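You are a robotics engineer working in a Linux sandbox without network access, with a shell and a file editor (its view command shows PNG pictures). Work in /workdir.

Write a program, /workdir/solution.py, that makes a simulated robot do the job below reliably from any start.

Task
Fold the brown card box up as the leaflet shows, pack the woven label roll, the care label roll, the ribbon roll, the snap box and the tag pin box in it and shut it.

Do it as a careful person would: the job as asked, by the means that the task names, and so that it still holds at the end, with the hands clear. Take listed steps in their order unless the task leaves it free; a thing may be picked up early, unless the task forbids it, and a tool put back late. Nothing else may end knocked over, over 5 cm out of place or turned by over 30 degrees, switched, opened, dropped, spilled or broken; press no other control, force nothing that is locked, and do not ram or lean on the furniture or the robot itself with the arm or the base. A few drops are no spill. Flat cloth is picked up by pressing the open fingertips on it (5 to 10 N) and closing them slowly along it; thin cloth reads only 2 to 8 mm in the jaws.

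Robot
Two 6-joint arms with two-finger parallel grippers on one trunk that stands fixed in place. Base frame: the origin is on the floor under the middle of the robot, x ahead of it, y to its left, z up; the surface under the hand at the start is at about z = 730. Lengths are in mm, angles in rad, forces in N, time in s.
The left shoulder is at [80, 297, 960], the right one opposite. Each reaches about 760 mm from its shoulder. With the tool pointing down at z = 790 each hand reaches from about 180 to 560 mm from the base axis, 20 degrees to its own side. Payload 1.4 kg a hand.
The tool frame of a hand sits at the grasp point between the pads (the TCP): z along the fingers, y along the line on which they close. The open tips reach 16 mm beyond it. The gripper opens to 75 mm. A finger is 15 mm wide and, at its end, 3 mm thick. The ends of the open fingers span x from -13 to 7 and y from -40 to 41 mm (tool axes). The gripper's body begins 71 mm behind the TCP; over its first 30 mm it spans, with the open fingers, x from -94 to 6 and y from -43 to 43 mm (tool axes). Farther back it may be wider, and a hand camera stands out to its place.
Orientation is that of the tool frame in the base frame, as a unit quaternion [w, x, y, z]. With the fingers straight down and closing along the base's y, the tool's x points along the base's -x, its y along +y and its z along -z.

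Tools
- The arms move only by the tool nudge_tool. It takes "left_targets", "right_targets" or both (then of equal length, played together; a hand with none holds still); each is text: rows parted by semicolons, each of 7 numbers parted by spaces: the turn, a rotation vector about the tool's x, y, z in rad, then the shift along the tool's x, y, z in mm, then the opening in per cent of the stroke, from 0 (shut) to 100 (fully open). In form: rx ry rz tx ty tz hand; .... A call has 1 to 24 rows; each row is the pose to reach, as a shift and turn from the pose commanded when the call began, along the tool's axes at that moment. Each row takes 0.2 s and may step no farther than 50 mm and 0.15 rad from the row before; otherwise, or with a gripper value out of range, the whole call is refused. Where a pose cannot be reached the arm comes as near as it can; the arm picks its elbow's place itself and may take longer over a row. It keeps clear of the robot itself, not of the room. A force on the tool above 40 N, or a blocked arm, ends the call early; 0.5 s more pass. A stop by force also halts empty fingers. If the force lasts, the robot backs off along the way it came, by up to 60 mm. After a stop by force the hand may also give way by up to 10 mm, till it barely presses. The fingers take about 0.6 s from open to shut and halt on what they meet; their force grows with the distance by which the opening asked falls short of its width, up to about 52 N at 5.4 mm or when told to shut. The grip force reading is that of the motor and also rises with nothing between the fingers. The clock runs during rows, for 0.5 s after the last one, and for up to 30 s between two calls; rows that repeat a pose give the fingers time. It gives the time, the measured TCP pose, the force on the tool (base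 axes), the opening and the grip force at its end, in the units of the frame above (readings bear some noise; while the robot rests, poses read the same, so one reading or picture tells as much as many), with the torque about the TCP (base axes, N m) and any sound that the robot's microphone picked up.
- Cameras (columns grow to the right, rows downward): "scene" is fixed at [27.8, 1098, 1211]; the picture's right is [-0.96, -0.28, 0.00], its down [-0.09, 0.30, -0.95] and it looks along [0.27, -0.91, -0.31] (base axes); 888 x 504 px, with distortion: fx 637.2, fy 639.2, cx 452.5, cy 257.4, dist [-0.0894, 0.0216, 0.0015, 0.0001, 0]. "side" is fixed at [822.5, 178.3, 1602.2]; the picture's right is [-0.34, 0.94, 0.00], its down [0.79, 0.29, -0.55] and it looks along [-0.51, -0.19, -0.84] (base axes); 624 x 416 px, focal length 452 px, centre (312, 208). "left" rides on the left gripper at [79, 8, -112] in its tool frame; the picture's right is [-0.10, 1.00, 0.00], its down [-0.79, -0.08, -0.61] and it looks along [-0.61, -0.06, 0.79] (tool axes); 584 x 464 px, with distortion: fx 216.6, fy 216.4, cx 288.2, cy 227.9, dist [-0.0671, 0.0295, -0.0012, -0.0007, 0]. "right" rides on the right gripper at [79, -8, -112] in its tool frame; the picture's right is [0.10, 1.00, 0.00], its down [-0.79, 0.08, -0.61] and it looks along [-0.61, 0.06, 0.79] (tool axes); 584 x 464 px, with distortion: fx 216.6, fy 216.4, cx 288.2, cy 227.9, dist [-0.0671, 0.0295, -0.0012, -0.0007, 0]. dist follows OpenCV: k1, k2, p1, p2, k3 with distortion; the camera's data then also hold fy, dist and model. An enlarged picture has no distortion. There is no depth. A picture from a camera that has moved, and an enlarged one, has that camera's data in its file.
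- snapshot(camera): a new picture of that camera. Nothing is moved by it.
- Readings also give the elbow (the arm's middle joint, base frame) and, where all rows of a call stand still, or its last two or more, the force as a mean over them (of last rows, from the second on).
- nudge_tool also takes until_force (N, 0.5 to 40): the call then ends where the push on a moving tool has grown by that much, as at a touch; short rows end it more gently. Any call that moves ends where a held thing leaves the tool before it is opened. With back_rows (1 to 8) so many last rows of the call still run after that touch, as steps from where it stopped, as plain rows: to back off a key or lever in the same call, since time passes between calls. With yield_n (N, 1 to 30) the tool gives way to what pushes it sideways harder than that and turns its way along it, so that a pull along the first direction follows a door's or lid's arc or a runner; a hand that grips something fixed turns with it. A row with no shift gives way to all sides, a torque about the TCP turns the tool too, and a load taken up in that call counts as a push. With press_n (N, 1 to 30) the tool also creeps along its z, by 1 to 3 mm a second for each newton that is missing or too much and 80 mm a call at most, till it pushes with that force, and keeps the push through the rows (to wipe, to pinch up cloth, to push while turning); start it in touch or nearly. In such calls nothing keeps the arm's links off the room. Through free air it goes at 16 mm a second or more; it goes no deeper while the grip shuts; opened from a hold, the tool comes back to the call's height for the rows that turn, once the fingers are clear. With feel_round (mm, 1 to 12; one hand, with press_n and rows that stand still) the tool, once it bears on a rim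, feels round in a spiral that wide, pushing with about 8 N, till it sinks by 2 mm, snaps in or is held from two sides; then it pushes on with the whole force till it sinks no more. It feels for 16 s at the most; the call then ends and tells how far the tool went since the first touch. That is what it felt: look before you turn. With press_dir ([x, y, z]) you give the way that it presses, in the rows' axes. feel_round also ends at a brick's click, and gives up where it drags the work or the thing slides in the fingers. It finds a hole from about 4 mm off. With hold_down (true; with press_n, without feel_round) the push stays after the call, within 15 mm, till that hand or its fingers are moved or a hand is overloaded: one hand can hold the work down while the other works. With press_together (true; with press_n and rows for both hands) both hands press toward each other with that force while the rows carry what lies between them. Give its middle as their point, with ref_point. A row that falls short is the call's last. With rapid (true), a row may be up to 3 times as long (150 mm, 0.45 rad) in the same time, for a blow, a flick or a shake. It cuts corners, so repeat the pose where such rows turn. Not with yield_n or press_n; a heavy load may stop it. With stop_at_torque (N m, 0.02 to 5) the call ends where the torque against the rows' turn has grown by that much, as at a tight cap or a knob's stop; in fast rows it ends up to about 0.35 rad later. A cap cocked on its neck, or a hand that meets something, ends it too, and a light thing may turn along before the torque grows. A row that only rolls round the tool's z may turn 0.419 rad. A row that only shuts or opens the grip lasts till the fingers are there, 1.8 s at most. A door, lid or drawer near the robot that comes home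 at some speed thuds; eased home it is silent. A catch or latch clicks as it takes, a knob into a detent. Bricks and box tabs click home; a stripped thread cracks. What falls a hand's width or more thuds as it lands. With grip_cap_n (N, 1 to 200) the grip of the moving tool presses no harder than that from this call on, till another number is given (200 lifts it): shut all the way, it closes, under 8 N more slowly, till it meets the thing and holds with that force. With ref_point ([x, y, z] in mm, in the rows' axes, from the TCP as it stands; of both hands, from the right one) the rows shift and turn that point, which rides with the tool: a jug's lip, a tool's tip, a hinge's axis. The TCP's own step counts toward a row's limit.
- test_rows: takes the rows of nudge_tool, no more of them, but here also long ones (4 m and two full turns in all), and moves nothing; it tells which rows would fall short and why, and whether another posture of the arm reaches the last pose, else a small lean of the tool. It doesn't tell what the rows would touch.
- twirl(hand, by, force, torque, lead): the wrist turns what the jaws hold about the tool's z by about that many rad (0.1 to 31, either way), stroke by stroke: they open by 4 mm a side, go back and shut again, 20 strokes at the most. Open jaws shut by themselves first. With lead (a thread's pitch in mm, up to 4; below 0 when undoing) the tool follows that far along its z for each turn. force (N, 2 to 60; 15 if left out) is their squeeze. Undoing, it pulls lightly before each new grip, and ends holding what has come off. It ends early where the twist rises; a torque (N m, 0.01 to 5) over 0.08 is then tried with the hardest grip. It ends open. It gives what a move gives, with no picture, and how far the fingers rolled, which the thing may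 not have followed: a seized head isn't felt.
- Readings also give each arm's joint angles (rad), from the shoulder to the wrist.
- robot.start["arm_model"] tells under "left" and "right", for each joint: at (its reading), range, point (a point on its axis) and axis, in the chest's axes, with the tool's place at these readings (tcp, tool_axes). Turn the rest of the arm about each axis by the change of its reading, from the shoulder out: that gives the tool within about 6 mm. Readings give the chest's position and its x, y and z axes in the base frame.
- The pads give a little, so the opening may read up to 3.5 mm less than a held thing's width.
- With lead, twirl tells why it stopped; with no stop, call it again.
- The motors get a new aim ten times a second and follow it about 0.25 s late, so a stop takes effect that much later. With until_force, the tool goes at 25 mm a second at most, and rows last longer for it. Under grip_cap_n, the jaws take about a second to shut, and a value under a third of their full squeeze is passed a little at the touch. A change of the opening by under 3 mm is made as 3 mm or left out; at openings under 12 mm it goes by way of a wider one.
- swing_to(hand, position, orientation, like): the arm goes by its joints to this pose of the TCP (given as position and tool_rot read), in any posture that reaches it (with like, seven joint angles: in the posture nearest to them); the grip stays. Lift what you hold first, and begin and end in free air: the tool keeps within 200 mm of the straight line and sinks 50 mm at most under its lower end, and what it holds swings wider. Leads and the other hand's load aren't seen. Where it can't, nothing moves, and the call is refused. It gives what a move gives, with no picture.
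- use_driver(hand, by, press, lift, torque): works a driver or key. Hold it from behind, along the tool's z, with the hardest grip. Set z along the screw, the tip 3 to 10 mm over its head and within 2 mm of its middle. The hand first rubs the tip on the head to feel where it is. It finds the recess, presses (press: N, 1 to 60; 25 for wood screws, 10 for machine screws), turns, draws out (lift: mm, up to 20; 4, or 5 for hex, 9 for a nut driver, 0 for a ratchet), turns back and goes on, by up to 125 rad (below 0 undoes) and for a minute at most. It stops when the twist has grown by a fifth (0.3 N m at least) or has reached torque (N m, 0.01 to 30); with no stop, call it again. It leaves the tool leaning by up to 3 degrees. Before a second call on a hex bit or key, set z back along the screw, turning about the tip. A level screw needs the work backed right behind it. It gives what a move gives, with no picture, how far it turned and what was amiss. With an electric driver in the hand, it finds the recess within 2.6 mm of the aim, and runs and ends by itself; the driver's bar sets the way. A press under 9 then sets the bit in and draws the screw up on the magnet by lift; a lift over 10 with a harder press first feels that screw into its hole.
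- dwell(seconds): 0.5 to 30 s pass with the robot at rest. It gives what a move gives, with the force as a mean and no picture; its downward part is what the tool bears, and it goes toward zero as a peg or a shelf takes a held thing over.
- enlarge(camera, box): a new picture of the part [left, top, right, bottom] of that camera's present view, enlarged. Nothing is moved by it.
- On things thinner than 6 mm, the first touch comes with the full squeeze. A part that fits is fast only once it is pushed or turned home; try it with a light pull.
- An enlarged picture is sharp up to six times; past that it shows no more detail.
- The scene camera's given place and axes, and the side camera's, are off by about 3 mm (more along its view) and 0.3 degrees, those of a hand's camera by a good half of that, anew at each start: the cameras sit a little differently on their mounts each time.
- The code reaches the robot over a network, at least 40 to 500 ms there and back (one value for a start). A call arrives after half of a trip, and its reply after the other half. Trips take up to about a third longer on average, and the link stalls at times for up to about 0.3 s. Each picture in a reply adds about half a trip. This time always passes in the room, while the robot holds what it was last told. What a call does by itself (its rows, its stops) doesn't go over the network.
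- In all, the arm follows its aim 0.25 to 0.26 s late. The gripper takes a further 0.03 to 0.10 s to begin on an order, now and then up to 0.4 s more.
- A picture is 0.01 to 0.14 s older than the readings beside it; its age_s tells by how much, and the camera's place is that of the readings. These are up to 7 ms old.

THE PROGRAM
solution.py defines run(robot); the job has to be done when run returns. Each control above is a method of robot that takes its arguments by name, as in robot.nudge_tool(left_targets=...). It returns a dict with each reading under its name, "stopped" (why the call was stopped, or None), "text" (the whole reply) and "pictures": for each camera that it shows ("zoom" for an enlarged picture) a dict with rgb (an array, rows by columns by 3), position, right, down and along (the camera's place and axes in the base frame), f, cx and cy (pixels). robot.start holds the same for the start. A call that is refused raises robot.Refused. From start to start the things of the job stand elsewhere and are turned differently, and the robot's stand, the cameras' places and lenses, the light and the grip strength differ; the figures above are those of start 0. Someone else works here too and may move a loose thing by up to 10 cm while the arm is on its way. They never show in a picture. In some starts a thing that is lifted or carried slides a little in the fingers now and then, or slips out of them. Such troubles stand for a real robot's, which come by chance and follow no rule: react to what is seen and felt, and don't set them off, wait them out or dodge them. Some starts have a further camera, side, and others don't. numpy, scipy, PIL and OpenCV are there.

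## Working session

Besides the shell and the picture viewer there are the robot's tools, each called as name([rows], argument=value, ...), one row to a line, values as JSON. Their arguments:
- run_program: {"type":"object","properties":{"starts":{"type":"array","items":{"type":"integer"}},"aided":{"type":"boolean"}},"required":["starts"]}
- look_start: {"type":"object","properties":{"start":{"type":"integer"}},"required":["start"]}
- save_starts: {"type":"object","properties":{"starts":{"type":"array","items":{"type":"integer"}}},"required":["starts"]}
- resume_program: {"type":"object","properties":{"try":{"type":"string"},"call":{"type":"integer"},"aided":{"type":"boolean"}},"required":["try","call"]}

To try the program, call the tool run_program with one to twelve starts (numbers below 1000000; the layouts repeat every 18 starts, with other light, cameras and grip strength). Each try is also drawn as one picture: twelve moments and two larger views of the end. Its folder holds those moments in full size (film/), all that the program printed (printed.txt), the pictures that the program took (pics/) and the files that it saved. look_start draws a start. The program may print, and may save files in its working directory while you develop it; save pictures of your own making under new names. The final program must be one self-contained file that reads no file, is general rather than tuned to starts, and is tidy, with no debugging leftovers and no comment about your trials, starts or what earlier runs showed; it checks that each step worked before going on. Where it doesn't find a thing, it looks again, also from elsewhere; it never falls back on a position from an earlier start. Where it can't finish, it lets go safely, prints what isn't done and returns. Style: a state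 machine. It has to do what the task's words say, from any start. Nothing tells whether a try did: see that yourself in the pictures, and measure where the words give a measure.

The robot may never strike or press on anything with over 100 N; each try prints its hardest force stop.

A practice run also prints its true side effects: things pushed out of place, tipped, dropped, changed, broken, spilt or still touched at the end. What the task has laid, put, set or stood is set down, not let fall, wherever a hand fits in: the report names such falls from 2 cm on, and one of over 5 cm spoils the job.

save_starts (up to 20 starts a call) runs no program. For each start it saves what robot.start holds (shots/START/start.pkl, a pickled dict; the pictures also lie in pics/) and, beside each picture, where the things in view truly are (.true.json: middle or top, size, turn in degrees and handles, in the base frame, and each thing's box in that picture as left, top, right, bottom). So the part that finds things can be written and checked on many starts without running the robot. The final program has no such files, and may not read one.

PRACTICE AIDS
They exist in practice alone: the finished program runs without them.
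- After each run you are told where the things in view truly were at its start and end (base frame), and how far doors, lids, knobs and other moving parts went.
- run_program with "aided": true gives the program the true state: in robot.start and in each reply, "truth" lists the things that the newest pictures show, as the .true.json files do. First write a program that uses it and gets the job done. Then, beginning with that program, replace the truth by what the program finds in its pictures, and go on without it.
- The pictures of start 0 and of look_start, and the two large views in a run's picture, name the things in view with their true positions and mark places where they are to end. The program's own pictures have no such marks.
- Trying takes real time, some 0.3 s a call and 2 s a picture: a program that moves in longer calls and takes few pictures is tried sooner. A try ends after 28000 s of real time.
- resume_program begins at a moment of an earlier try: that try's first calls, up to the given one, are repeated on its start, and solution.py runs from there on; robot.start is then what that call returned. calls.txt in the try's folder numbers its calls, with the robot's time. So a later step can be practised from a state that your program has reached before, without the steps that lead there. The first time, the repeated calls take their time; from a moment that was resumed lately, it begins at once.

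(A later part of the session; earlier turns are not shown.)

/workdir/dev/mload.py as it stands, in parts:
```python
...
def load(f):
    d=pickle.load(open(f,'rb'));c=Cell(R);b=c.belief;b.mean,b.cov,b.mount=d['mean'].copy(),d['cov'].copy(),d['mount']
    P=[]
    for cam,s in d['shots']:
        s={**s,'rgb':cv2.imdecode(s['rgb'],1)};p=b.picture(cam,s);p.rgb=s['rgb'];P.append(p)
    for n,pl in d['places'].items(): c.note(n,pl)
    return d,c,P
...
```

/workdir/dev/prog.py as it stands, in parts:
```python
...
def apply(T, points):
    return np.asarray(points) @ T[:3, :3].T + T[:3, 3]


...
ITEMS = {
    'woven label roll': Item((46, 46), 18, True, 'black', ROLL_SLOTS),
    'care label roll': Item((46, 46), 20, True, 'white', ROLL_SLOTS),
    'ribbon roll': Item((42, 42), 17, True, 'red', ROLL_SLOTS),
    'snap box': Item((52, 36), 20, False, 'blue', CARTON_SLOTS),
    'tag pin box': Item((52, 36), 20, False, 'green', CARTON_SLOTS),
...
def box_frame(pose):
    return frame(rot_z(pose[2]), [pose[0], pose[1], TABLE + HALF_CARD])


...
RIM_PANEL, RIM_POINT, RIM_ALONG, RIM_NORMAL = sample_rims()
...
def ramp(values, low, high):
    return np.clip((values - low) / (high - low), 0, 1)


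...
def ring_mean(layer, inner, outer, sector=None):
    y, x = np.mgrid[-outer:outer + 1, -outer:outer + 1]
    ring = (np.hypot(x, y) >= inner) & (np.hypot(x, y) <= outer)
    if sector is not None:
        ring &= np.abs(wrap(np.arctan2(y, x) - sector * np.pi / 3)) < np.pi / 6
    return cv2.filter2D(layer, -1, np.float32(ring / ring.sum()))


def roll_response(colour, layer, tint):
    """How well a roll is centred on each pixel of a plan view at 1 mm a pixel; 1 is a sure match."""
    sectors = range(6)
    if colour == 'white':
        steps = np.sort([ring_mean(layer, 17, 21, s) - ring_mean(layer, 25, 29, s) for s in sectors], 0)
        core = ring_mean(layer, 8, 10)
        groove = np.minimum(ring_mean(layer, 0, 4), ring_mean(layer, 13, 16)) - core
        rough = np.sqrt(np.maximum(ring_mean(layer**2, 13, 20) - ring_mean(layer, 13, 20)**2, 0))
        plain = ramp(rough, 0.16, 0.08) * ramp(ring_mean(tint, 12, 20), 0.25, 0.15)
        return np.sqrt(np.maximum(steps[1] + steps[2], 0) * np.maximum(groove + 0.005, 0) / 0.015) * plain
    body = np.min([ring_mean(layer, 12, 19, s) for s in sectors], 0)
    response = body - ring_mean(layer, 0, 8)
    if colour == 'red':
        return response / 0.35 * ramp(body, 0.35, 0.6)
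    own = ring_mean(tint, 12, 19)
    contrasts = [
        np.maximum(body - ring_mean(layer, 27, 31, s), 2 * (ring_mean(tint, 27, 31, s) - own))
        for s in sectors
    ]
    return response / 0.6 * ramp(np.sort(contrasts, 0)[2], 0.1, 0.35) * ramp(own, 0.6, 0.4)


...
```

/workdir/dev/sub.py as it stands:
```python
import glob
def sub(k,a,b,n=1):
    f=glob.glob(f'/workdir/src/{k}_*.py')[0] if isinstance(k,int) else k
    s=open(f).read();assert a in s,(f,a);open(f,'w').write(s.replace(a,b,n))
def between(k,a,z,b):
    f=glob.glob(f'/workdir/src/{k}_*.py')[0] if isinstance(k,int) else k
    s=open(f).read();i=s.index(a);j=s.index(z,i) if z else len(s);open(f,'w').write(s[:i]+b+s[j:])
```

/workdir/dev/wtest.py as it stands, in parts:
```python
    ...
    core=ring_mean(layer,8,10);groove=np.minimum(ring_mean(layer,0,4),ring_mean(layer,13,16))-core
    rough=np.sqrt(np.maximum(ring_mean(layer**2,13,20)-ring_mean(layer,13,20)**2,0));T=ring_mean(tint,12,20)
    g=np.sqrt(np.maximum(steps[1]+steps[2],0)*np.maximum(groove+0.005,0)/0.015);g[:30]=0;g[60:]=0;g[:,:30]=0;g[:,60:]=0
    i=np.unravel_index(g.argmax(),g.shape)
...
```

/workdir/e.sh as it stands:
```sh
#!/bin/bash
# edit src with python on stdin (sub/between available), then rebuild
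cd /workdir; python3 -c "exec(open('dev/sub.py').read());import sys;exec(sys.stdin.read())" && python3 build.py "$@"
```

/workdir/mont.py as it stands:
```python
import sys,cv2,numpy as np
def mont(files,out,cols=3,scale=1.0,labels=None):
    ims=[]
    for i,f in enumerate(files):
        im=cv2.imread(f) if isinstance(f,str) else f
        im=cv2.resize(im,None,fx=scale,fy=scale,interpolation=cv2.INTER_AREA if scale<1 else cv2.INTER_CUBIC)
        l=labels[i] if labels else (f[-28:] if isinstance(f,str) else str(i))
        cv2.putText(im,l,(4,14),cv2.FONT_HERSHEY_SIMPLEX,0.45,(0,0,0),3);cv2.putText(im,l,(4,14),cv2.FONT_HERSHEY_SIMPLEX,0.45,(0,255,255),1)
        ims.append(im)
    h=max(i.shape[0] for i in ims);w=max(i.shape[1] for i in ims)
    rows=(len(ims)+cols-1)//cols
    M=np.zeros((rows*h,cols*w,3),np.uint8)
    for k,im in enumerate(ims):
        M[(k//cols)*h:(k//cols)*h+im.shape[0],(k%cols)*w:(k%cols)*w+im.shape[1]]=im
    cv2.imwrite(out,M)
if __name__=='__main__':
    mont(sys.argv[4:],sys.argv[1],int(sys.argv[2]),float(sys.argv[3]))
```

```bash
cd /workdir; for r in 103_start4 103_start11 103_start12; do grep  "> prise" runs/$r/printed.txt | cut -c1-330; echo; done; sed -n 80,248p src/2_pictures.py
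```

```text
> prise right side L s25 (0,0,-1,0) (-0.2 z-1 w75) (0.6 z0 w75) (0.5 z0 w70) (0.5 z-0 w64) (0.4 z1 w63) (0.7 z1 w75) (0.4 z0 w64) (0.5 z0 w61) (-0.1 z0 w60) = True
> prise left side L s25 (48,0,1,0) (-0.1 z0 w75) (0.3 z-0 w75) (-0.3 z-0 w66) (-0.3 z-0 w64) (-1.0 z-2 w62) (-0.0 z-1 w75) (-0.6 z-2 w63) (-0.3 z-0 w63) (-0.5 z-2 w62) = True
> prise right wing R s25 (0,0,1,0) (0.1 z-2 w75) (0.7 z-3 w74) (0.6 z-2 w62) (0.8 z-2 w62) (0.2 z-3 w61) (0.9 z-3 w75) (0.5 z-3 w62) (0.6 z-3 w62) (0.2 z-3 w60) = True
> prise left wing R s25 (0,0,-1,0) (-0.3 z-3 w75) (-0.2 z-4 w75) (-0.9 z-5 w57) (-0.5 z-4 w56) (-1.4 z-6 w55) (-0.1 z-4 w75) (-0.9 z-5 w55) (-0.7 z-6 w55) (-1.5 z-6 w54) = True
> prise flap R s25 (0,0,-1,0) (0.1 z-3 w75) (0.5 z-3 w75) (-0.1 z-3 w59) (0.1 z-3 w58) (-0.1 z-2 w57) (0.7 z-2 w75) (-0.1 z-3 w58) (0.1 z-3 w58) (0.0 z-2 w56) = True

> prise left side R s25 (0,0,1,0) (-0.2 z-0 w75) (0.6 z-1 w75) (0.3 z-1 w63) (0.6 z-1 w63) (0.0 z-1 w61) (0.8 z-1 w74) (0.2 z-1 w60) (0.4 z-1 w59) (0.3 z-0 w58) = True
> prise right side R s24 (-48,0,-1,0) (-0.0 z-2 w75) (0.0 z-1 w75) (-0.3 z-1 w66) (-0.3 z-2 w66) (-0.7 z-3 w64) (-0.1 z-1 w74) (-0.7 z-2 w66) (-0.4 z-1 w66) (-0.4 z-2 w64) = True
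> prise right side R s25 (-48,0.07,-1,0) (-0.2 z-0 w74) (0.4 z-0 w74) (0.7 z-2 w62) (1.0 z-1 w60) (-0.7 z-3 w58) (0.8 z-1 w74) (0.8 z-1 w62) (0.8 z-1 w56) (0.6 z-2 w53) = True
> prise left wing L s25 (0,0,-1,0) (0.5 z-1 w75) (1.1 z-3 w75) (0.2 z-2 w58) (0.3 z-2 w58) (-0.2 z-3 w55) (1.2 z-3 w75) (0.2 z-2 w56) (0.2 z-2 w56) (-0.0 z-3 w55) = True
> prise left wing L s25 (-26,0,-1,0) (0.1 z-0 w75) (1.0 z-3 w74) (0.6 z-2 w55) (0.6 z-2 w54) (-0.7 z-3 w52) (1.5 z-2 w74) (0.7 z-2 w53) (0.8 z-2 w53) (0.2 z-3 w51) = True
> prise left wing L s25 (-13,0,-1,0) (-0.1 z1 w74) (0.9 z-2 w74) (0.7 z-2 w53) (0.7 z-2 w52) (-0.8 z-3 w50) (1.4 z-2 w74) (0.4 z-2 w50) (0.8 z-2 w48) (0.8 z-2 w46) = True
> prise right wing L s25 (0,0,1,0) (-0.4 z-4 w75) (-0.4 z-6 w75) (-1.1 z-6 w59) (-0.7 z-6 w59) (-1.6 z-7 w58) (-0.3 z-6 w74) (-1.1 z-7 w58) (-0.9 z-7 w58) (-1.4 z-7 w57) = True
> prise flap L s25 (0,0,1,0) (0.1 z-1 w75) (0.3 z-3 w74) (-0.0 z-3 w61) (0.1 z-3 w59) (0.3 z-3 w55) (0.8 z-3 w75) (-0.1 z-3 w54) (0.3 z-3 w52) (0.3 z-2 w48) = True

> prise right side R s25 (0,0,1,0) (0.6 z-1 w75) (0.9 z-2 w75) (0.8 z-2 w60) (0.9 z-2 w60) (-0.4 z-2 w59) (1.0 z-1 w75) (0.9 z-2 w59) (0.9 z-2 w58) (1.0 z-1 w57) = True
> prise right side R s25 (25,0,1,0) (0.6 z-2 w74) (1.4 z-2 w74) (0.9 z-2 w63) (1.1 z-2 w62) (-0.1 z-2 w61) (1.0 z-1 w75) (0.8 z-2 w60) (1.0 z-2 w60) (0.2 z-1 w59) = True
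> prise left side L s25 (48,0,1,0) LOOK@171 True (0.984) [-8.8  0.8  0.9] (-0.1 z-4 w74) (-0.2 z-7 w74) (-0.1 z-7 w62) (0.1 z-7 w62) (-1.5 z-7 w61) (0.1 z-7 w75) (-0.5 z-8 w59) (-0.2 z-7 w59) (-1.0 z-7 w58) = True
> prise right wing R s25 (0,0,1,0) (0.7 z-1 w75) (0.9 z-3 w74) (0.4 z-2 w58) (0.4 z-2 w57) (-0.3 z-2 w56) (0.8 z-2 w75) (0.3 z-3 w57) (0.4 z-3 w56) (0.1 z-2 w55) = True
> prise left wing R s25 (-13,0,-1,0) (-0.1 z-3 w74) (0.1 z-2 w74) (-0.6 z-3 w60) (-0.3 z-3 w60) (-0.8 z-4 w58) (0.2 z-2 w75) (-0.5 z-3 w60) (-0.2 z-2 w59) (-0.7 z-4 w58) = True
> prise flap R s25 (-25,0,-1,0) LOOK@532 True (0.905) [-6.6  4.2  2. ] (0.3 z-2 w75) (0.8 z-2 w75) (0.3 z-2 w60) (0.4 z-3 w59) (0.3 z-2 w58) (0.9 z-2 w75) (0.3 z-3 w59) (0.5 z-3 w58) (1.0 z-1 w54) = True

    def evidence(self):
        """For each pixel: how much it speaks for card, and the slope of its brightness along x and y."""
        slopes=[cv2.Sobel(self.light,-1,*order,scale=1/8)*self.free for order in((1,0),(0,1))]
        return np.float32((2*self.card-1)*self.free),*slopes
    def agreement(self,view,frames,panels):
        """How well the box's outline fits the card, and the rims of some panels lie on edges."""
        card,across,down=self.evidence;area=cv2.sumElems(card*self.box_mask(view,frames,sides=(0,)))[0]
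        chosen=np.isin(RIM_PANEL,panels);index=RIM_PANEL[chosen];points=fold_points(frames,index,RIM_POINT[chosen])
        seen=apply(view,points);pixels=self.project(seen)
        along=self.project(apply(view,fold_points(frames,index,(RIM_POINT+RIM_ALONG)[chosen])))-pixels
        scale=np.linalg.norm(along,axis=1)+1e-9;normals=np.c_[along[:,1],-along[:,0]]/scale[:,None]
        beside=pixels[:,None]+normals[:,None]*np.array([[-1.2],[0],[1.2]])
        slope=np.abs(sample(across,beside)*normals[:,:1]+sample(down,beside)*normals[:,1:]).mean(1)
        visible=self.sees(seen,pixels)&~is_hidden(frames,inverse(view)[:3,3],points)&(sample(self.free,pixels)>0.9)
        return area/40+((np.tanh(slope/0.09)-0.3)*np.minimum(scale,1))[visible].sum()
    def card_edges(self,pixels,normals,reach):
        """Search along the normals for the end of the card: offsets, which were found, which are unhidden."""
        n=8;offsets=np.arange(-reach-n/2,reach+n/2+0.01,0.5);lines=pixels[:,None]+normals[:,None]*offsets[:,None]
        half=np.linspace(0.4,1,n);kernel=np.float32([[*half,0,*-half[::-1]]])/np.float32(half.sum())
        free=cv2.erode(sample(self.free,lines),np.ones((1,2*n+1),np.uint8))[:,n:-n]>0.9
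        drop=cv2.filter2D(sample(self.card,lines),-1,kernel)[:,n:-n]*free;offsets=offsets[n:-n]
        best=(drop*(1-0.3*(offsets/reach)**2)).argmax(1);inner=np.clip(best,1,len(offsets)-2);rows=np.arange(len(best))
        before,peak,after=(drop[rows,inner+i] for i in(-1,0,1))
        shift=np.clip(0.5*(before-after)/np.minimum(before-2*peak+after,-1e-6),-1,1)
        return offsets[inner]+0.5*shift,(peak>0.4)&(best==inner),free[:,len(offsets)//2]
"§ The estimate of the box and of the robot's own errors"
class Belief:
    """A Gaussian estimate of the arms' errors, the cameras' errors, the box's pose and its creases."""
    def __init__(self,start):
        blocks={'stand':[0.004,0.015,0.004,2,2,3],'scene':[0.005]*3+[3]*3,'box':[100,100,1],'lift':[0.002,0.002,0.3],'creases':[0.3]*len(CREASES)}
        for hand in HANDS:
            blocks['offset '+hand]=[0.013,0.015,0.015,0.036,0.036,0.036]
            blocks['mount '+hand]=[0.003]*3+[1.5]*3
            blocks['slack '+hand]=[0.002]*3+[0.005]*3
        ends=np.cumsum([len(block) for block in blocks.values()])
        self.index=dict(zip(blocks,np.split(np.arange(ends[-1]),ends[:-1])))
        self.index.update(zip(CREASES,self.index['creases'][:,None]))
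        self.prior=np.concatenate(list(blocks.values()));self.forget()
        self.mount={hand:inverse(read_pose(start,hand))@camera_frame(start['pictures'][hand]) for hand in HANDS}
    def forget(self): self.mean=np.zeros(len(self.prior));self.cov=np.diag(self.prior**2)
    def expect(self,block,value,spread):
        i=self.index[block];self.mean[i]=value;self.cov[i,:]=0;self.cov[:,i]=0;self.cov[i,i]=np.square(spread)
    def loosen(self,block,spread):
        i=self.index[block];self.cov[i,i]+=np.square(spread)
    def part(self,block,x=None): return (self.mean if x is None else x)[self.index[block]]
    def angle(self,name): return self.part(name)[0]
    def angles(self,x=None): return dict(zip(CREASES,self.part('creases',x)))
    def box(self,x=None): return box_frame(self.part('box',x))
    def crease(self,name,changes=()):
        """A crease's frame: x outward along the parent panel, y along the crease, z off the parent's face."""
        parent,pivot,axis,_=PANELS[name];axis=np.array([*axis,0.0]);outward=np.cross(UP,axis)
        corners=outline_of(name);ends=corners[np.abs((corners-[*pivot,0])@outward)<0.1]
        return self.box()@panel_frames({**self.angles(),**dict(changes)})[parent]@axes_frame(-axis,UP,ends.mean(0))
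    def standing(self,changes=(),skip=()):
        """Points on those parts of the box that rise above the table."""
        points=fold_points(panel_frames({**self.angles(),**dict(changes)}),FACE_PANEL,FACE_POINT)
        kept=(points[:,2]>6)&~np.isin(FACE_PANEL,[NAMES.index(name) for name in skip])
        return apply(self.box(),points[kept])
    def stand(self,x=None):
        chest=frame(p=[60,0,960]);return chest@twist_frame(self.part('stand',x))@inverse(chest)
    def joint_error(self,hand,q,x=None):
        T,points,axes=arm_chain(hand,q);centre=(points[4]+T[:3,3])/2
        return self.part('offset '+hand,x)+SAG*(np.cross(centre-points,-UP)*axes).sum(1)/300
    def true_pose(self,hand,q,x=None,slack=0):
        return self.stand(x)@forward(hand,q+self.joint_error(hand,q,x)+slack)
    def motor_angles(self,hand,T):
        q=solve_arm(hand,inverse(self.stand())@T)
        return None if q is None else q-self.joint_error(hand,q)
    def picture(self,camera,shot):
        picture=Picture(camera,shot)
        if camera in HANDS:
            picture.joints=solve_arm(camera,picture.reported@inverse(self.mount[camera]))
            self.expect('slack '+camera,0,self.part('slack '+camera,self.prior))
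        return picture
    def camera(self,picture,x=None):
        name=picture.camera
        if picture.joints is None: return picture.reported@twist_frame(self.part('scene',x))
        hand=self.true_pose(name,picture.joints,x,self.part('slack '+name,x))
        return hand@self.mount[name]@twist_frame(self.part('mount '+name,x))
    def view(self,picture,x=None):
        """The box's frame as the picture's camera sees it."""
        roll,pitch,lift=self.part('lift',x)
        return inverse(self.camera(picture,x))@self.box(x)@twist_frame([roll,pitch,0,0,0,lift])
    def linearise(self,picture,x,panels,points,normals):
        """The pixels of some rim points, and how they move along their normals with the state."""
        view=self.view(picture,x);frames=panel_frames(self.angles(x))
        folded=fold_points(frames,panels,points);seen=apply(view,folded);pixels=picture.project(seen)
        slope=np.stack([((picture.project(seen+0.05*e)-pixels)*normals).sum(1)/0.05 for e in np.eye(3)],1)
        twist_slope=np.c_[np.cross(seen,slope),slope];J=np.zeros((len(panels),len(x)));name=picture.camera
        blocks=['scene'] if picture.joints is None else ['stand','offset '+name,'mount '+name,'slack '+name]
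        for i in np.concatenate([self.index[block] for block in blocks+['box','lift']]):
            nudged=x.copy();nudged[i]+=1e-5;D=self.view(picture,nudged)@inverse(view)
            J[:,i]=twist_slope@np.r_[D[2,1],D[0,2],D[1,0],D[:3,3]]/1e-5
        for crease in CREASES:
            moved=np.isin(panels,CARRIED[crease]);T=frames[crease];panel=PANELS[crease]
            swing=np.cross(T[:3,:3]@[*panel.axis,0],folded[moved]-apply(T,[*panel.pivot,0]))
            J[moved,self.index[crease][0]]=np.radians((swing*(slope[moved]@view[:3,:3])).sum(1))
        return pixels,J
    def fit(self,pictures,reaches=(20,13,8,5,4,3),least=0.55,start=None):
        """Fit the box's outline. The result is kept if that share of it matches; the share is returned."""
        x=self.mean if start is None else start;prior=np.linalg.inv(self.cov)
        for reach in reaches:
            matches=[];unhidden=0
            for picture in pictures:
                panels,points,pixels,normals,weights=picture.silhouette(self.view(picture,x),self.angles(x))
                if len(panels)<6: continue
                offsets,found,free=picture.card_edges(pixels,normals,reach);unhidden+=free.sum()
                targets=pixels+normals*offsets[:,None]
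                if found.sum()>3: matches.append((picture,*(a[found] for a in(panels,points,normals,targets,weights))))
            for width in(max(0.8,reach/2.5),max(0.8,reach/4.5)):
                information=prior.copy();gradient=prior@(x-self.mean);matched=0
                for picture,panels,points,normals,targets,weights in matches:
                    pixels,J=self.linearise(picture,x,panels,points,normals);miss=((pixels-targets)*normals).sum(1)
                    trust=weights/(1+(miss/width)**2)**2/(4*width**2)
                    information+=J.T@(J*trust[:,None]);gradient+=J.T@(trust*miss);matched+=(np.abs(miss)<1.5).sum()
                x=x-np.linalg.solve(information,gradient)
        share=matched/max(unhidden,50)
        if share>=least:
            cov=np.linalg.inv(information);self.mean,self.cov=x,(cov+cov.T)/2
        return share
    def align(self,picture):
        """Fit a picture of the flat blank by a camera that may be far from where it is thought to be."""
        mean,cov=self.mean,self.cov;located=mean.copy();located[self.index['box']]=self.locate([picture],0.25)[0]
        for start in(located,mean):
            self.cov=25*cov;self.fit([picture],(30,20,13,8,5,4),0.7,start)
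            rough,self.mean,self.cov=self.mean,mean,cov
            if self.fit([picture],(5,4,3),0.8,rough)>=0.8: return True
        return False
    def scan(self,pictures,creases):
        """Try all angles of some creases, starting from what is expected and from other guesses."""
        views=[self.view(picture) for picture in pictures];expected=self.angles();scores={}
        panels=[i for name in creases for i in CARRIED[name]]
        def score(angles):
            if angles not in scores:
                frames=panel_frames({**expected,**dict(zip(creases,angles))})
                surprise=sum(min(1,abs(angle-expected[name])/30) for name,angle in zip(creases,angles))
                scores[angles]=sum(picture.agreement(view,frames,panels) for picture,view in zip(pictures,views))-surprise
            return scores[angles]
        def improved(angles,values_of):
            for i,name in enumerate(creases):
                angles=max((angles[:i]+(value,)+angles[i+1:] for value in values_of(name,angles[i])),key=score)
            return angles
        def anywhere(name,angle): return[angle,*range(-45 if name in EARS else 0,126,5)]
        def nearby(name,angle): return range(max(angle-4,-60 if name in EARS else 0),angle+5)
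        guesses={tuple(round(expected[name]) for name in creases),(0,)*len(creases),(50,)*len(creases),(90,)*len(creases)}
        if 'back' in creases:
            mixes=[{**expected,'back':back,'lid':lid} for back,lid in product(range(10,91,8),range(0,91,8))]
            guesses.update(sorted((tuple(round(mix[name]) for name in creases) for mix in mixes),key=score)[-3:])
        best=max((improved(improved(improved(guess,nearby),anywhere),nearby) for guess in guesses),key=score)
        for name,angle in zip(creases,improved(improved(best,anywhere),nearby)): self.expect(name,angle,1.5)
    def locate(self,pictures,turn=np.pi):
        """Search the table for the box's outline, turned by up to turn. Returns its pose and the fit."""
        step,corner,shape,half=4,np.array([-180,-760]),(380,300),80
        pose=self.part('box');frames=panel_frames(self.angles());layers=[]
        for picture in pictures:
            camera=self.camera(picture);pixels,_=picture.plan_view(camera,corner,shape,step,TABLE)
            eye=apply(inverse(self.box()),camera[:3,3]);shadow=np.zeros((2*half+1,)*2,np.uint8)
            for name in NAMES:
                points=apply(frames[name],outline_of(name));stretch=eye[2]/np.maximum(eye[2]-points[:,2:],30)
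                cv2.fillPoly(shadow,[np.int32((eye+(points-eye)*stretch)[:,:2]/step+half+0.5)],1)
            template=2.0*shadow-cv2.dilate(shadow,np.ones((11,11),np.uint8))
            layers.append((sample((2*picture.card-1)*picture.free,pixels),np.float32(template)))
        best=(-np.inf,pose)
        for yaw in pose[2]+np.arange(-turn,turn+0.01,0.05):
            M=cv2.getRotationMatrix2D((half,half),-np.degrees(yaw),1)
            score=sum(cv2.matchTemplate(seen,cv2.warpAffine(template,M,template.shape),cv2.TM_CCORR) for seen,template in layers)
            _,peak,_,at=cv2.minMaxLoc(score)
            if peak>best[0]: best=(peak,np.r_[corner+step*(np.array(at)+half),yaw])
        return best[1],best[0]/sum(np.abs(template).sum() for _,template in layers)
```

```bash
cd /workdir; cat dev/tail.py | cut -c1-260; cat dev/x_lock2.py | head -30; cat dev/v.py | head -20
```

```text
exec(open('/workdir/dev/hooks.py').read())
import pickle,functools,traceback
TRUE={'front wall':'front','wall top':'top','inner wall':'inner','back wall':'back','right lid wing':'right wing','left lid wing':'left wing','lid flap':'flap'}
AB=lambda n:''.join(w[0] for w in n.split()) if ' ' in n else n
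OFFS=[];TRUTH={};COUNT=[0];SHARES=[]
class Stop(BaseException): pass
_call=Rig.call
def call(s,name,**a):
    COUNT[0]+=1;r=_call(s,name,**a)
    if 'blocked' in str(r.get('stopped')):
        h='left' if 'left' in r['stopped'] else 'right';note('BLOCK',(100*(solve_arm(h,s.command_for(h,s.wanted[h]))-s.joints(h))).round(),(100*(s.wanted[h].q-s.joints(h))).round())
    if name=='nudge_tool':
        for h in HANDS:
            if h+'_targets' in a and np.abs(s.wanted[h].wrench).max()>8:
                v=np.array(a[h+'_targets'].split(';')[-1].split(),float);T=s.commanded[h]@twist_frame(v);q=solve_arm(h,T)
                if q is not None: OFFS.append(np.r_[COUNT[0],'blocked' in str(r.get('stopped')) and h in r['stopped'],q-s.joints(h),apart(T,read_pose(r,h)),r[h+'_contact_force'],s.wanted[h].wrench[:3]])
    if r.get('stopped'): note('STOP@%d'%COUNT[0],str(r['stopped'])[:40])
    if 'heard' in r['text']: note('@%d'%COUNT[0],*re.findall('heard:.*',r['text']))
    if 'short by' in r['text']: note('SHORT@%d'%COUNT[0],max(map(float,re.findall(r'short by ([\d.]+) mm',r['text'])),default=0))
    if name=='snapshot':
        for t in r.get('truth') or[]:
            n=t['name']
            if n=='brown card box': TRUTH['box']=(COUNT[0],np.r_[t['centre'][:2],np.radians(t['yaw'])])
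            elif 'now' in t and n.startswith('brown'): TRUTH[TRUE.get(n[15:],n[15:])]=(COUNT[0],t['now'])
            elif n in ITEMS: TRUTH[n]=(COUNT[0],np.r_[t['centre'],t['yaw'],t['tilt']])
    return r
Rig.call=call
def fresh(): return{k:v for k,(n,v) in TRUTH.items() if n>=COUNT[0]-1}
_picture=Belief.picture
def picture(s,camera,shot):
    p=_picture(s,camera,shot);p.shot=shot;return p
Belief.picture=picture
around(Belief,'align',lambda r,b,p:note(p.camera[0]+'%.2f'%SHARES[-1]))
around(Belief,'fit',lambda r,*a:SHARES.append(r))
def boxerr(b):
    t=fresh().get('box')
    return None if t is None else np.r_[b.part('box')[:2]-t[:2],np.degrees(wrap(b.part('box')[2]-t[2]))]
def dump(kind,s,pictures,**k):
    b=s.belief;shots=[(p.camera,{**p.shot,'rgb':cv2.imencode('.png',np.ascontiguousarray(p.shot['rgb']))[1]}) for p in pictures]
    return dict(kind=kind,mean=b.mean.copy(),cov=b.cov.copy(),mount=b.mount,shots=shots,truth=fresh(),places=s.places(),**k)
_settle=Cell.settle_on;INSIDE=[0]
def settle_on(s,pictures,*a,**k):
    if INSIDE[0]: return _settle(s,pictures,*a,**k)
    d=dump('look',s,pictures);SHARES.clear();r=_settle(s,pictures,*a,**k);e=boxerr(s.belief)
    if not r or len(SHARES)>1 or e is not None and np.abs(e).max()>6: note('LOOK@%d'%COUNT[0],r,tuple(SHARES),e);pickle.dump(d,open('l%04d.pkl'%COUNT[0],'wb'))
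    return r
Cell.settle_on=settle_on
_measure=Cell.measure;SHOWN={}
def measure(s,pictures,creases):
    b=s.belief;d=dump('measure',s,pictures,creases=creases);pickle.dump(d,open('m%04d.pkl'%COUNT[0],'wb'));t=fresh();SHARES.clear()
    if 'truth' in OPT:
        for k in CREASES:
            if k in t: b.expect(k,t[k],1.5)
    INSIDE[0]=1
    try: r=_measure(s,pictures,creases)
    finally: INSIDE[0]=0
    flush();e=boxerr(b);A=b.angles()
    note('  @%d'%COUNT[0],'' if r else 'FAIL','%.2f'%SHARES[-1],'%.0f,%.0f,%.0f'%(*b.part('box')[:2],np.degrees(b.part('box')[2])),'' if e is None or np.abs(e).max()<5 else e)
    for k in CREASES:
        if k in creases or k in t and abs(t[k]-A[k])>5 or abs(t.get(k,A[k])-SHOWN.get(k,0))>4: note(AB(k)+'=%.0f'%A[k]+('/%.0f'%t[k] if k in t else ''));SHOWN[k]=t.get(k,A[k])
    return r
Cell.measure=measure
_spot=spot_items
def spot_items(cell,p,names,middle,half):
    r=_spot(cell,p,names,middle,half);t=fresh();bad=False
    for n in names:
        if n in r and n in t:
            e=r[n][1][:2,3]-t[n][:2];dy=0 if ITEMS[n].is_round else np.degrees(wrap(2*(yaw_of(r[n][1])-np.radians(t[n][3]))))/2
            if np.abs(e).max()>8 or abs(dy)>7: note('ITEM@%d'%COUNT[0],AB(n),r[n][0],e,dy)
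        elif n not in r and half[0]<200: note('MISS@%d'%COUNT[0],AB(n))
    pickle.dump(dump('items',cell,[p],names=names,middle=middle,half=half),open('i%04d.pkl'%COUNT[0],'wb'))
    return r
Cell.note=(lambda f:lambda s,n,p:(f(s,n,p),n in s.packed and np.abs(s.packed[n][:2,3]-SHOWN.get(n,999)).max()>3 and(note(AB(n),s.packed[n][:2,3].round()),SHOWN.update({n:s.packed[n][:2,3]}))))(Cell.note)
KEYS='commanded heading adrift near_edge far_bound right_bound left_bound items packed variety'.split()
def save(j,name):
    c=j.cell;d={k:getattr(c,k) for k in KEYS};r={k:v for k,v in c.reply.items() if k.startswith(HANDS) or k=='t'}
    d.update(clicks=c.clicks,wanted={h:tuple(w) for h,w in c.wanted.items()},hold=c.hold and tuple(c.hold),reply=r,mean=c.belief.mean,cov=c.belief.cov,mount=c.belief.mount,tries=dict(j.tries),prised=j.prised,in_doubt=j.in_doubt,stage=j.stage,state=name,count=C
    pickle.dump(d,open('s%04d.pkl'%COUNT[0],'wb'))
def state(name):
    f=getattr(Job,name)
    @functools.wraps(f)
    def g(j):
        flush();save(j,name);note('[%d]'%COUNT[0])
        if name==OPT.get('until') or COUNT[0]>int(OPT.get('calls',1500)): raise Stop
        try: return f(j)
        finally: flush()
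    setattr(Job,name,g)
for _n in'survey clear sides ears front cover back pack shut check'.split(): state(_n)
if 'extra' in OPT: exec(open('/workdir/dev/'+OPT['extra']).read())
def run(robot):
    d=pickle.load(open(OPT['resume'],'rb')) if 'resume' in OPT else None
    if d:
        class Proxy:
            start=pickle.load(open('/workdir/shots/0/start.pkl','rb'))
            def __getattr__(s,k): return getattr(robot,k)
        j=Job(Proxy());c=j.cell;b=c.belief
        for k in KEYS+['reply']: setattr(c,k,d[k])
        c.wanted={h:Row(*w) for h,w in d['wanted'].items()};c.hold=d['hold'] and Hold(*d['hold']);b.mean,b.cov,b.mount=d['mean'],d['cov'],d['mount']
        j.tries=Counter(d['tries']);j.prised=d['prised'];j.in_doubt=d['in_doubt'];j.stage=d.get('stage');c.clicks=d.get('clicks',0);j.state=getattr(j,d['state']);COUNT[0]=d['count'];SHOWN.update(b.angles())
    else: j=Job(robot)
    try: j.run();flush();print('DONE',COUNT[0],j.cell.reply.get('t'))
    except GiveUp as e: flush();j.abandon(e)
    except Stop: flush();print('stopped at',COUNT[0])
    except Exception: flush();print(''.join(traceback.format_exc().splitlines(True)[-10:]))
    np.save('offs.npy',np.array(OFFS));print(' '*2500)
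_prise=prise;_pl=Rig.play;INP=[0]
def prise(cell,name):
    INP[0]=1
    try: return _prise(cell,name)
    finally: INP[0]=0
def play_(s,paths,*a,**k):
    _pl(s,paths,*a,**k)
    if INP[0]:
        for h in paths:
            if s.wanted[h].wrench[2]<-5: note('(%.1f z%.0f w%.0f)'%(np.degrees(s.pose(h)[2,1]-s.aim(h)[2,1])*np.sign(s.aim(h)[:3,1]@(s.aim(h)[:3,3]-s.belief.box()@[0,0,0,1]@np.eye(4)[:,:3])),tip_of(s.pose(h))[2]-tip_of(s.aim(h))[2],s.opening(h)))
Rig.play=play_
if 'trace' in OPT:
    WATCH=OPT['trace'].split(',');_play=Rig.play
    def play(s,paths,*a,**k):
        n=int(OPT.get('split',999));m=max(map(len,paths.values()))
        if m>n and any(s.aim(h)[2,3]<TABLE+60 and s.belief.true_pose(h,paths[h][-1].q)[2,3]<TABLE+60 for h in paths):
            play(s,{h:p[:n] for h,p in paths.items()},**k);return play(s,{h:p[n:] or p[-1:] for h,p in paths.items()},*a,**k)
        _play(s,paths,*a,**k);low=[h for h in paths if s.pose(h)[2,3]<TABLE+int(OPT.get('low',85))]
        if not low or COUNT[0]<int(OPT.get('from',0)): return
        flush();Bi=inverse(s.belief.box());n=COUNT[0];s.call('snapshot',camera=OPT.get('cam',low[0]));t=fresh()
        f=lambda v:','.join('%.0f'%x for x in v)
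        print('   %d'%n,*['%s=%.0f'%(w,v) for w in WATCH for k,v in t.items() if AB(k)==w],*['| %s %s want %s w%.0f g%.0f F%s m%s'%(h[0],f(apply(Bi,tip_of(s.pose(h)))),f(apply(Bi,tip_of(s.aim(h)))),s.opening(h),s.reply[h+'_grip_force'],f(Bi[:3,:3]@s.wanted[h].
    Rig.play=play

if 'run_x' in globals(): run=run_x
def variants(cell,hand,grip,crease):
    belief=cell.belief
    def jaws(z,width,down=0,x=2.5,tilt=0,fx=0,moment=0):
        s=finger(crease,grip,x-max(width,9)/np.hypot(1,tilt),z,(fx,-down),max(width,9),tilt)._replace(width=width)
        return s
    def height(): return np.clip(tip_of(cell.pose(hand))[2]-crease[2,3],8,25)
    def show(tag):
        cell.call('snapshot',camera=hand);t=fresh();Bi=inverse(belief.box());flush();A=[t.get(k,np.nan) for k in FRONT_WALL]
        P=Bi@cell.pose(hand)
        print(tag,*['%.1f'%a for a in A],'sum %.1f'%sum(A),'tab',front_point(A,47)[0].round(1),'tip',tip_of(P)[1:].round(1),'tilt %.0f'%np.degrees(-P[1,2]),'w%.1f g%.1f'%(cell.opening(hand),cell.reply[hand+'_grip_force']),(Bi[:3,:3]@cell.reply[hand+'_contact_force']).round()[1:],cell.clicks)
        if cell.clicks>1: raise Stop
    exec(open('/workdir/dev/v.py').read(),{**globals(),**locals()})
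    raise Stop
def lock_tabs(cell,hand,grip,crease):
    save(JOB[0],'lock');pickle.dump((hand,tuple(grip),crease),open('/workdir/dev/lock.pkl','wb'));flush();print('saved',COUNT[0])
    variants(cell,hand,grip,crease)
def lock(j):
    hand,grip,crease=pickle.load(open('/workdir/dev/lock.pkl','rb'));variants(j.cell,hand,Grip(*grip),crease)
Job.lock=lock
JOB=[];_ji=Job.__init__
def ji(s,r): _ji(s,r);JOB.append(s)
Job.__init__=ji
show('pinched');z=height()
cell.move(hand,[jaws(z,4,12,tilt=0.08)],hold=2);show('down12')
for tilt in(0.2,0.3,0.4,0.5):
    cell.move(hand,[jaws(z,4,15,tilt=tilt)],hold=2);show(f'tilt{tilt}')
cell.move(hand,[jaws(z,4,22,tilt=0.5)],hold=2);show('22')
cell.move(hand,[jaws(z,4,22,tilt=0)],hold=2);show('back')
cell.move(hand,[jaws(z,0,22,tilt=0)],hold=4,grip_cap_n=14);show('cap14')
cell.move(hand,[jaws(z,4,22,tilt=0)],hold=4,grip_cap_n=8);show('cap8')
```

```bash
cd /workdir; ./e.sh <<'EOF'
sub(3,"def roll_response(",'''def ring_roughness(layer,inner,outer):
    """How much a ring varies, beyond the even slope that shading gives."""
    mean=ring_mean(layer,inner,outer);variance=ring_mean(layer**2,inner,outer)-mean**2
    for ticks in np.indices(layer.shape,np.float32):
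        variance-=(ring_mean(layer*ticks,inner,outer)-mean*ticks)**2*4/(inner**2+outer**2)
    return np.sqrt(np.maximum(variance,0))
def roll_response(''')
sub(3,"""        rough=np.sqrt(np.maximum(ring_mean(layer**2,13,20)-ring_mean(layer,13,20)**2,0))
        plain=ramp(rough,0.16,0.08)""","""        plain=ramp(ring_roughness(layer,13,20),0.16,0.08)""")
EOF
cd dev; python3 itest.py '103_start11' care; cd ..; python3 build.py dev calls=76 resume=/workdir/runs/103_start9/s0049.pkl trace=rs from=66
```

```text
3246 lines; long: [1074, 1202, 2676, 2968]
35 below 0 [2.72 2.97 3.75 3.91] err90 8.1
3378 lines; long: [1074, 1202, 2676, 2968]
```

resume_program(try="103_start9", call=49, aided=true)

```text
start 9: the program ran to its end; ended at 122 s after 40 calls; force stops 0; side effects: none; picture: runs/104_start9/film.png
truly, at the start (base frame, mm): brown card box middle [417.0, 162.0, 731.0], turned 155.0 degrees; woven label roll middle [667.0, -96.0, 739.0], turned -137.0 degrees; brown card box inside top [416.0, 160.0, 733.0], turned 155.0 degrees; care label roll middle [659.0, 0.0, 740.0], turned 82.0 degrees; ribbon roll middle [518.0, -154.0, 738.0], turned 57.0 degrees; snap box middle [638.0, 89.0, 740.0], turned 14.0 degrees; tag pin box middle [667.0, 269.0, 740.0], turned 68.0 degrees; brown card box lid flap middle [309.0, -67.0, 731.0], turned to 0.0 degrees (shut 90.0, open 0.0); brown card box lid middle [343.0, 5.0, 731.0], turned to -0.0 degrees (shut 90.0, open 0.0); brown card box right lid wing middle [244.0, 49.0, 731.0], turned to 0.0 degrees (shut 90.0, open 0.0); brown card box right side middle [309.0, 212.0, 731.0], turned to 0.0 degrees (shut 90.0, open 0.0); brown card box right front ear middle [348.0, 295.0, 731.0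], turned to -0.0 degrees (shut 90.0, open 0.0); brown card box back wall middle [379.0, 81.0, 731.0], turned to -0.0 degrees (shut 90.0, open 0.0); brown card box right back ear middle [272.0, 132.0, 731.0], turned to 0.0 degrees (shut 90.0, open 0.0); brown card box left lid wing middle [440.0, -44.0, 731.0], turned to 0.0 degrees (shut 90.0, open 0.0); brown card box front wall middle [455.0, 242.0, 731.0], turned to -0.0 degrees (shut 90.0, open 0.0)
truly, at the end (base frame, mm): brown card box middle [383.0, 37.0, 731.0], turned -180.0 degrees; woven label roll middle [667.0, -96.0, 739.0], turned -137.0 degrees; brown card box inside top [383.0, 35.0, 733.0], turned -180.0 degrees; care label roll middle [659.0, 0.0, 740.0], turned 82.0 degrees; ribbon roll middle [470.0, -307.0, 738.0], turned -33.0 degrees; snap box middle [638.0, 89.0, 740.0], turned 14.0 degrees; tag pin box middle [667.0, 269.0, 740.0], turned 68.0 degrees; brown card box right side middle [264.0, 36.0, 733.0], turned to 2.6 degrees (shut 90.0, open 0.0); brown card box right back ear middle [264.0, -52.0, 733.0], turned to 0.2 degrees (shut 90.0, open 0.0); brown card box right front ear middle [263.0, 128.0, 733.0], turned to 0.1 degrees (shut 90.0, open 0.0); brown card box back wall middle [383.0, -52.0, 732.0], turned to 0.1 degrees (shut 90.0, open 0.0); brown card box front wall middle [382.0, 126.0, 732.0], turned to 0.1 degrees (shut 90.0, open 0.0); brown card box wall top middle [382.0, 152.0, 732.0], turned to -0.0 degrees (shut 90.0, open 0.0); brown card box right lid wing middle [275.0, -140.0, 732.0], turned to 0.3 degrees (shut 90.0, open 0.0); brown card box inner wall middle [382.0, 178.0, 732.0], turned to 0.4 degrees (shut 90.0, open 0.0); brown card box lid middle [384.0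, -136.0, 732.0], turned to -0.1 degrees (shut 90.0, open 0.0)
truly, parts that move: brown card box lid flap turns from 90 (shut) to 0 (open) degrees: 0 at the start, 0 to 0.3 on the way, 0.3 at the end; brown card box lid turns from 90 (shut) to 0 (open) degrees: -0 at the start, -0.1 to -0 on the way, -0.1 at the end; brown card box right lid wing turns from 90 (shut) to 0 (open) degrees: 0 at the start, 0 to 0.3 on the way, 0.3 at the end; brown card box right side turns from 90 (shut) to 0 (open) degrees: 0 at the start, 0 to 18.2 on the way, 2.6 at the end; brown card box right front ear turns from 90 (shut) to 0 (open) degrees: -0 at the start, -0 to 0.1 on the way, 0.1 at the end; brown card box back wall turns from 90 (shut) to 0 (open) degrees: -0 at the start, -0 to 0.2 on the way, 0.1 at the end; brown card box right back ear turns from 90 (shut) to 0 (open) degrees: 0 at the start, 0 to 0.2 on the way, 0.2 at the end; brown card box left lid wing turns from 90 (shut) to 0 (open) degrees: 0 at the start, 0 to 0.5 on the way, 0.5 at the end
```

```bash
cd /workdir; cat runs/104_start9/printed.txt | cut -c1-300 | grep -v '^ *$'; ls runs/104_start9/pics | tail -12
```

```text
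[49]
> slide_box [400.   25.    3.2] L s25 ((0,-140),left,0,0,9) R s25 ((0,200),right,0,0.25,9) gap32 LOOK@53 True (1) [ 8.8 -0.9  0.1]
  @62  1.00 396,37,181 [ 8.  -0.5  0.6]
> prise right side R s22 (0,0,1,0) LOOK@65 True (0.966) [ 8.5 -0.8  0.5]
   66 rs=0 | r 116,1,5 want 113,-0,8 w75 g0 F0,0,0 m-0,0,1
   68 rs=0 | r 113,1,5 want 111,-1,11 w75 g0 F0,0,0 m2,3,-0
(-0.1 z-4 w75)
   70 rs=0 | r 112,-2,-2 want 111,-1,2 w75 g0 F0,0,-6 m-0,-1,8
(0.2 z-3 w75)
   72 rs=0 | r 115,-3,-3 want 113,-0,-0 w75 g0 F0,0,-22 m-3,-3,23
(0.2 z-3 w61)
   74 rs=0 | r 111,-2,-3 want 109,-0,0 w61 g14 F-3,0,-22 m7,2,19
(0.3 z-3 w61)
   76 rs=0 | r 112,-2,-3 want 109,-0,0 w61 g11 F-3,0,-22 m7,2,19
(-0.3 z-3 w60)
   78 rs=18 | r 110,-3,4 want 109,-0,7 w60 g10 F-3,0,-22 m7,1,21
(-0.8 z-4 w74)
   80 rs=2 | r 120,-3,-4 want 118,-0,-0 w74 g0 F0,0,-22 m2,-1,20
(-1.6 z-5 w68)
   82 rs=2 | r 115,-2,-5 want 111,-0,0 w68 g11 F-3,0,-22 m11,2,18
(-1.4 z-5 w68)
   84 rs=3 | r 116,-2,-5 want 111,-0,0 w68 g10 F-3,0,-22 m11,1,19
(-0.4 z-6 w36)
   86 rs=3 | r 100,-2,2 want 106,-0,8 w36 g0 F-3,0,-22 m3,-0,19
   88 rs=3 | r 114,-1,61 want 111,-0,60 w75 g0 F0,0,0 m-3,-3,-0
= True
[89]
stopped at 89
098_right.json
098_right.png
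100_right.json
100_right.png
103_right.json
103_right.png
105_right.json
105_right.png
107_right.json
107_right.png
110_right.json
110_right.png
```

```bash
cd /workdir; ls runs/104_start9/pics/*.png | tr '\n' ' ' | sed 's#runs/104_start9/pics/##g'; P=runs/104_start9/pics; python3 dev/mont.py v/m.png 3 0.8 $(ls $P/*_right.png | tail -8 | head -6)
```

```text
065_left.png 066_right.png 077_left.png 078_right.png 082_right.png 084_right.png 086_right.png 089_right.png 091_right.png 093_right.png 095_right.png 098_right.png 100_right.png 103_right.png 105_right.png 107_right.png 110_right.png 
python3.13: can't open file '/workdir/dev/mont.py': [Errno 2] No such file or directory
```

View /workdir/v/m.png

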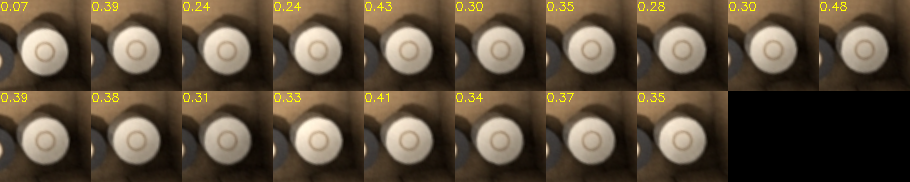

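```bash
cd /workdir; ls mont.py; P=runs/104_start9/pics; python3 - <<'EOF'
import cv2,numpy as np
I=[cv2.imread(f'/workdir/runs/104_start9/pics/{n:03d}_right.png')[150:400,140:440] for n in(91,93,98,100,103,107)]
I=[cv2.resize(i,None,fx=1.5,fy=1.5,interpolation=cv2.INTER_CUBIC) for i in I]
cv2.imwrite('/workdir/v/m.png',np.vstack([np.hstack(I[:3]),np.hstack(I[3:])]))
EOF
```

```text
mont.py
```

View /workdir/v/m.png

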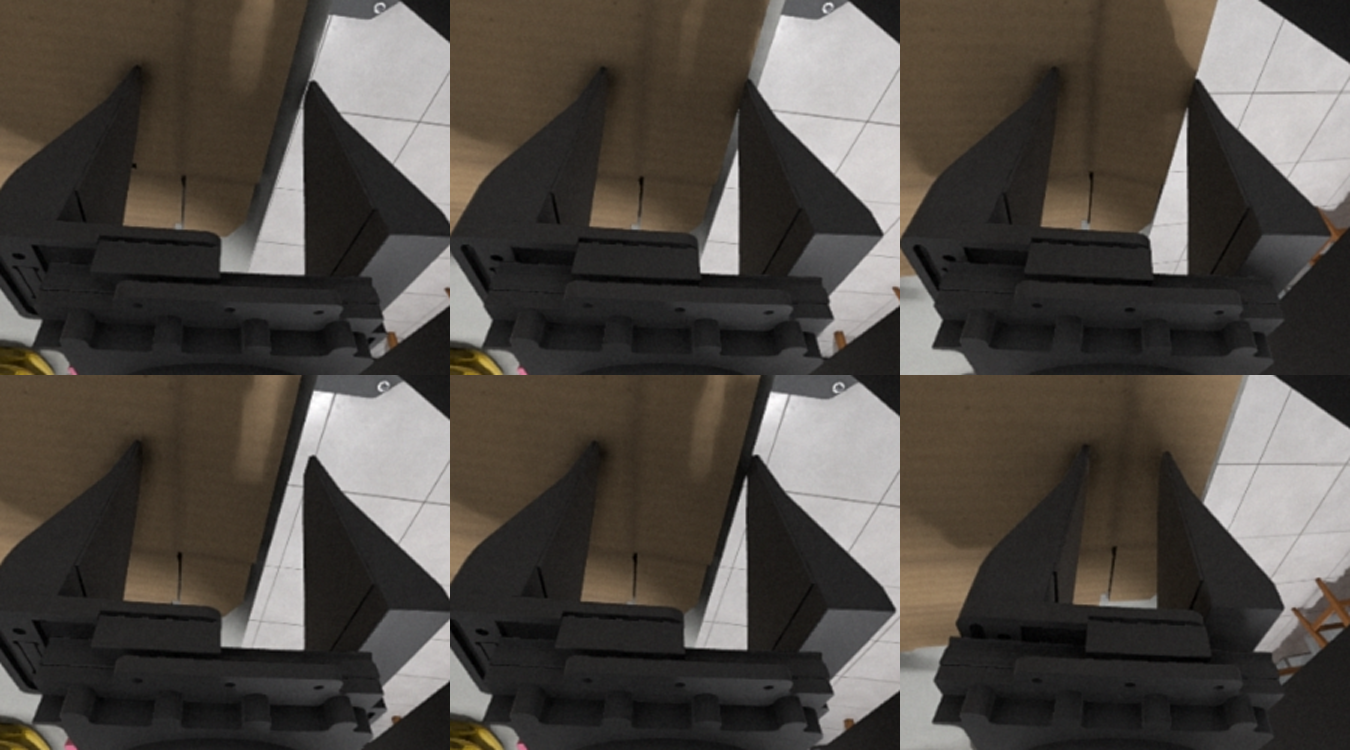

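```bash
cd /workdir; cd dev; cat > edge.py <<'EOF'
import json,glob,numpy as np,sys
sys.path.insert(0,'.')
from prog import *
for n in range(18):
    t=json.load(open(glob.glob(f'/workdir/shots/{n}/pics/*scene.true.json')[0]))
    T=t if isinstance(t,list) else t.get('things',t)
    b=[x for x in T if x['name']=='brown card box'][0]
    B=apply(box_frame([*b['centre'][:2],np.radians(b['yaw'])]),RIM_POINT)
    print(n,np.round(b['centre'][:2]),'blank min x %.0f'%B[:,0].min(),'max %.0f'%B[:,0].max(),[(x['name'][:4],int(x['centre'][0]),int(x['centre'][1])) for x in T if x['name'] in ITEMS])
EOF
python3 edge.py
```

```text
0 [298.  76.] blank min x 119 max 459 [('wove', 548, 105), ('care', 503, 11), ('ribb', 464, 189), ('snap', 585, -54), ('tag ', 476, 308)]
1 [360. 204.] blank min x 203 max 512 [('wove', 483, -118), ('care', 565, -11), ('ribb', 514, 71), ('snap', 567, 251), ('tag ', 640, 373)]
2 [383.  56.] blank min x 240 max 526 [('wove', 649, -163), ('care', 672, -25), ('ribb', 595, 93), ('snap', 587, 339), ('tag ', 645, 163)]
3 [426. -85.] blank min x 250 max 586 [('wove', 621, -258), ('care', 639, -140), ('ribb', 678, 53), ('snap', 488, 138), ('tag ', 638, -40)]
4 [379.  28.] blank min x 234 max 524 [('wove', 491, -284), ('care', 602, -163), ('ribb', 576, 24), ('snap', 693, 242), ('tag ', 600, 123)]
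5 [327. 156.] blank min x 148 max 488 [('wove', 448, -174), ('care', 504, -13), ('ribb', 549, 77), ('snap', 524, 168), ('tag ', 537, 280)]
6 [326.  84.] blank min x 107 max 500 [('wove', 503, -228), ('care', 425, -132), ('ribb', 533, -12), ('snap', 551, 72), ('tag ', 546, 266)]
7 [428. -28.] blank min x 279 max 578 [('wove', 641, 102), ('care', 599, -294), ('ribb', 630, -89), ('snap', 524, 220), ('tag ', 632, -18)]
8 [393. 201.] blank min x 180 max 565 [('wove', 548, -100), ('care', 549, 33), ('ribb', 640, 119), ('snap', 622, 363), ('tag ', 557, 140)]
9 [417. 162.] blank min x 211 max 587 [('wove', 667, -96), ('care', 659, 0), ('ribb', 518, -154), ('snap', 638, 89), ('tag ', 667, 269)]
10 [418. -44.] blank min x 272 max 564 [('wove', 628, -319), ('care', 598, -217), ('ribb', 644, 24), ('snap', 565, 168), ('tag ', 660, 167)]
11 [371.  11.] blank min x 198 max 588 [('wove', 589, -211), ('care', 623, -112), ('ribb', 588, 33), ('snap', 656, 255), ('tag ', 681, 131)]
12 [439. -25.] blank min x 272 max 638 [('wove', 709, -210), ('care', 714, -290), ('ribb', 704, -82), ('snap', 688, 78), ('tag ', 585, 214)]
13 [ 278. -134.] blank min x 108 max 484 [('wove', 571, -136), ('care', 538, -352), ('ribb', 423, 27), ('snap', 470, -67), ('tag ', 499, 50)]
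14 [438. 231.] blank min x 211 max 614 [('wove', 520, -42), ('care', 673, -36), ('ribb', 642, 33), ('snap', 622, 107), ('tag ', 629, 394)]
15 [483. 127.] blank min x 301 max 645 [('wove', 568, -239), ('care', 622, -61), ('ribb', 673, 123), ('snap', 687, 231), ('tag ', 679, 311)]
16 [380. -93.] blank min x 213 max 576 [('wove', 539, -385), ('care', 660, -175), ('ribb', 645, -274), ('snap', 578, -12), ('tag ', 659, 33)]
17 [355. 145.] blank min x 123 max 532 [('wove', 613, -75), ('care', 530, -44), ('ribb', 609, 67), ('snap', 645, 278), ('tag ', 503, 312)]
```

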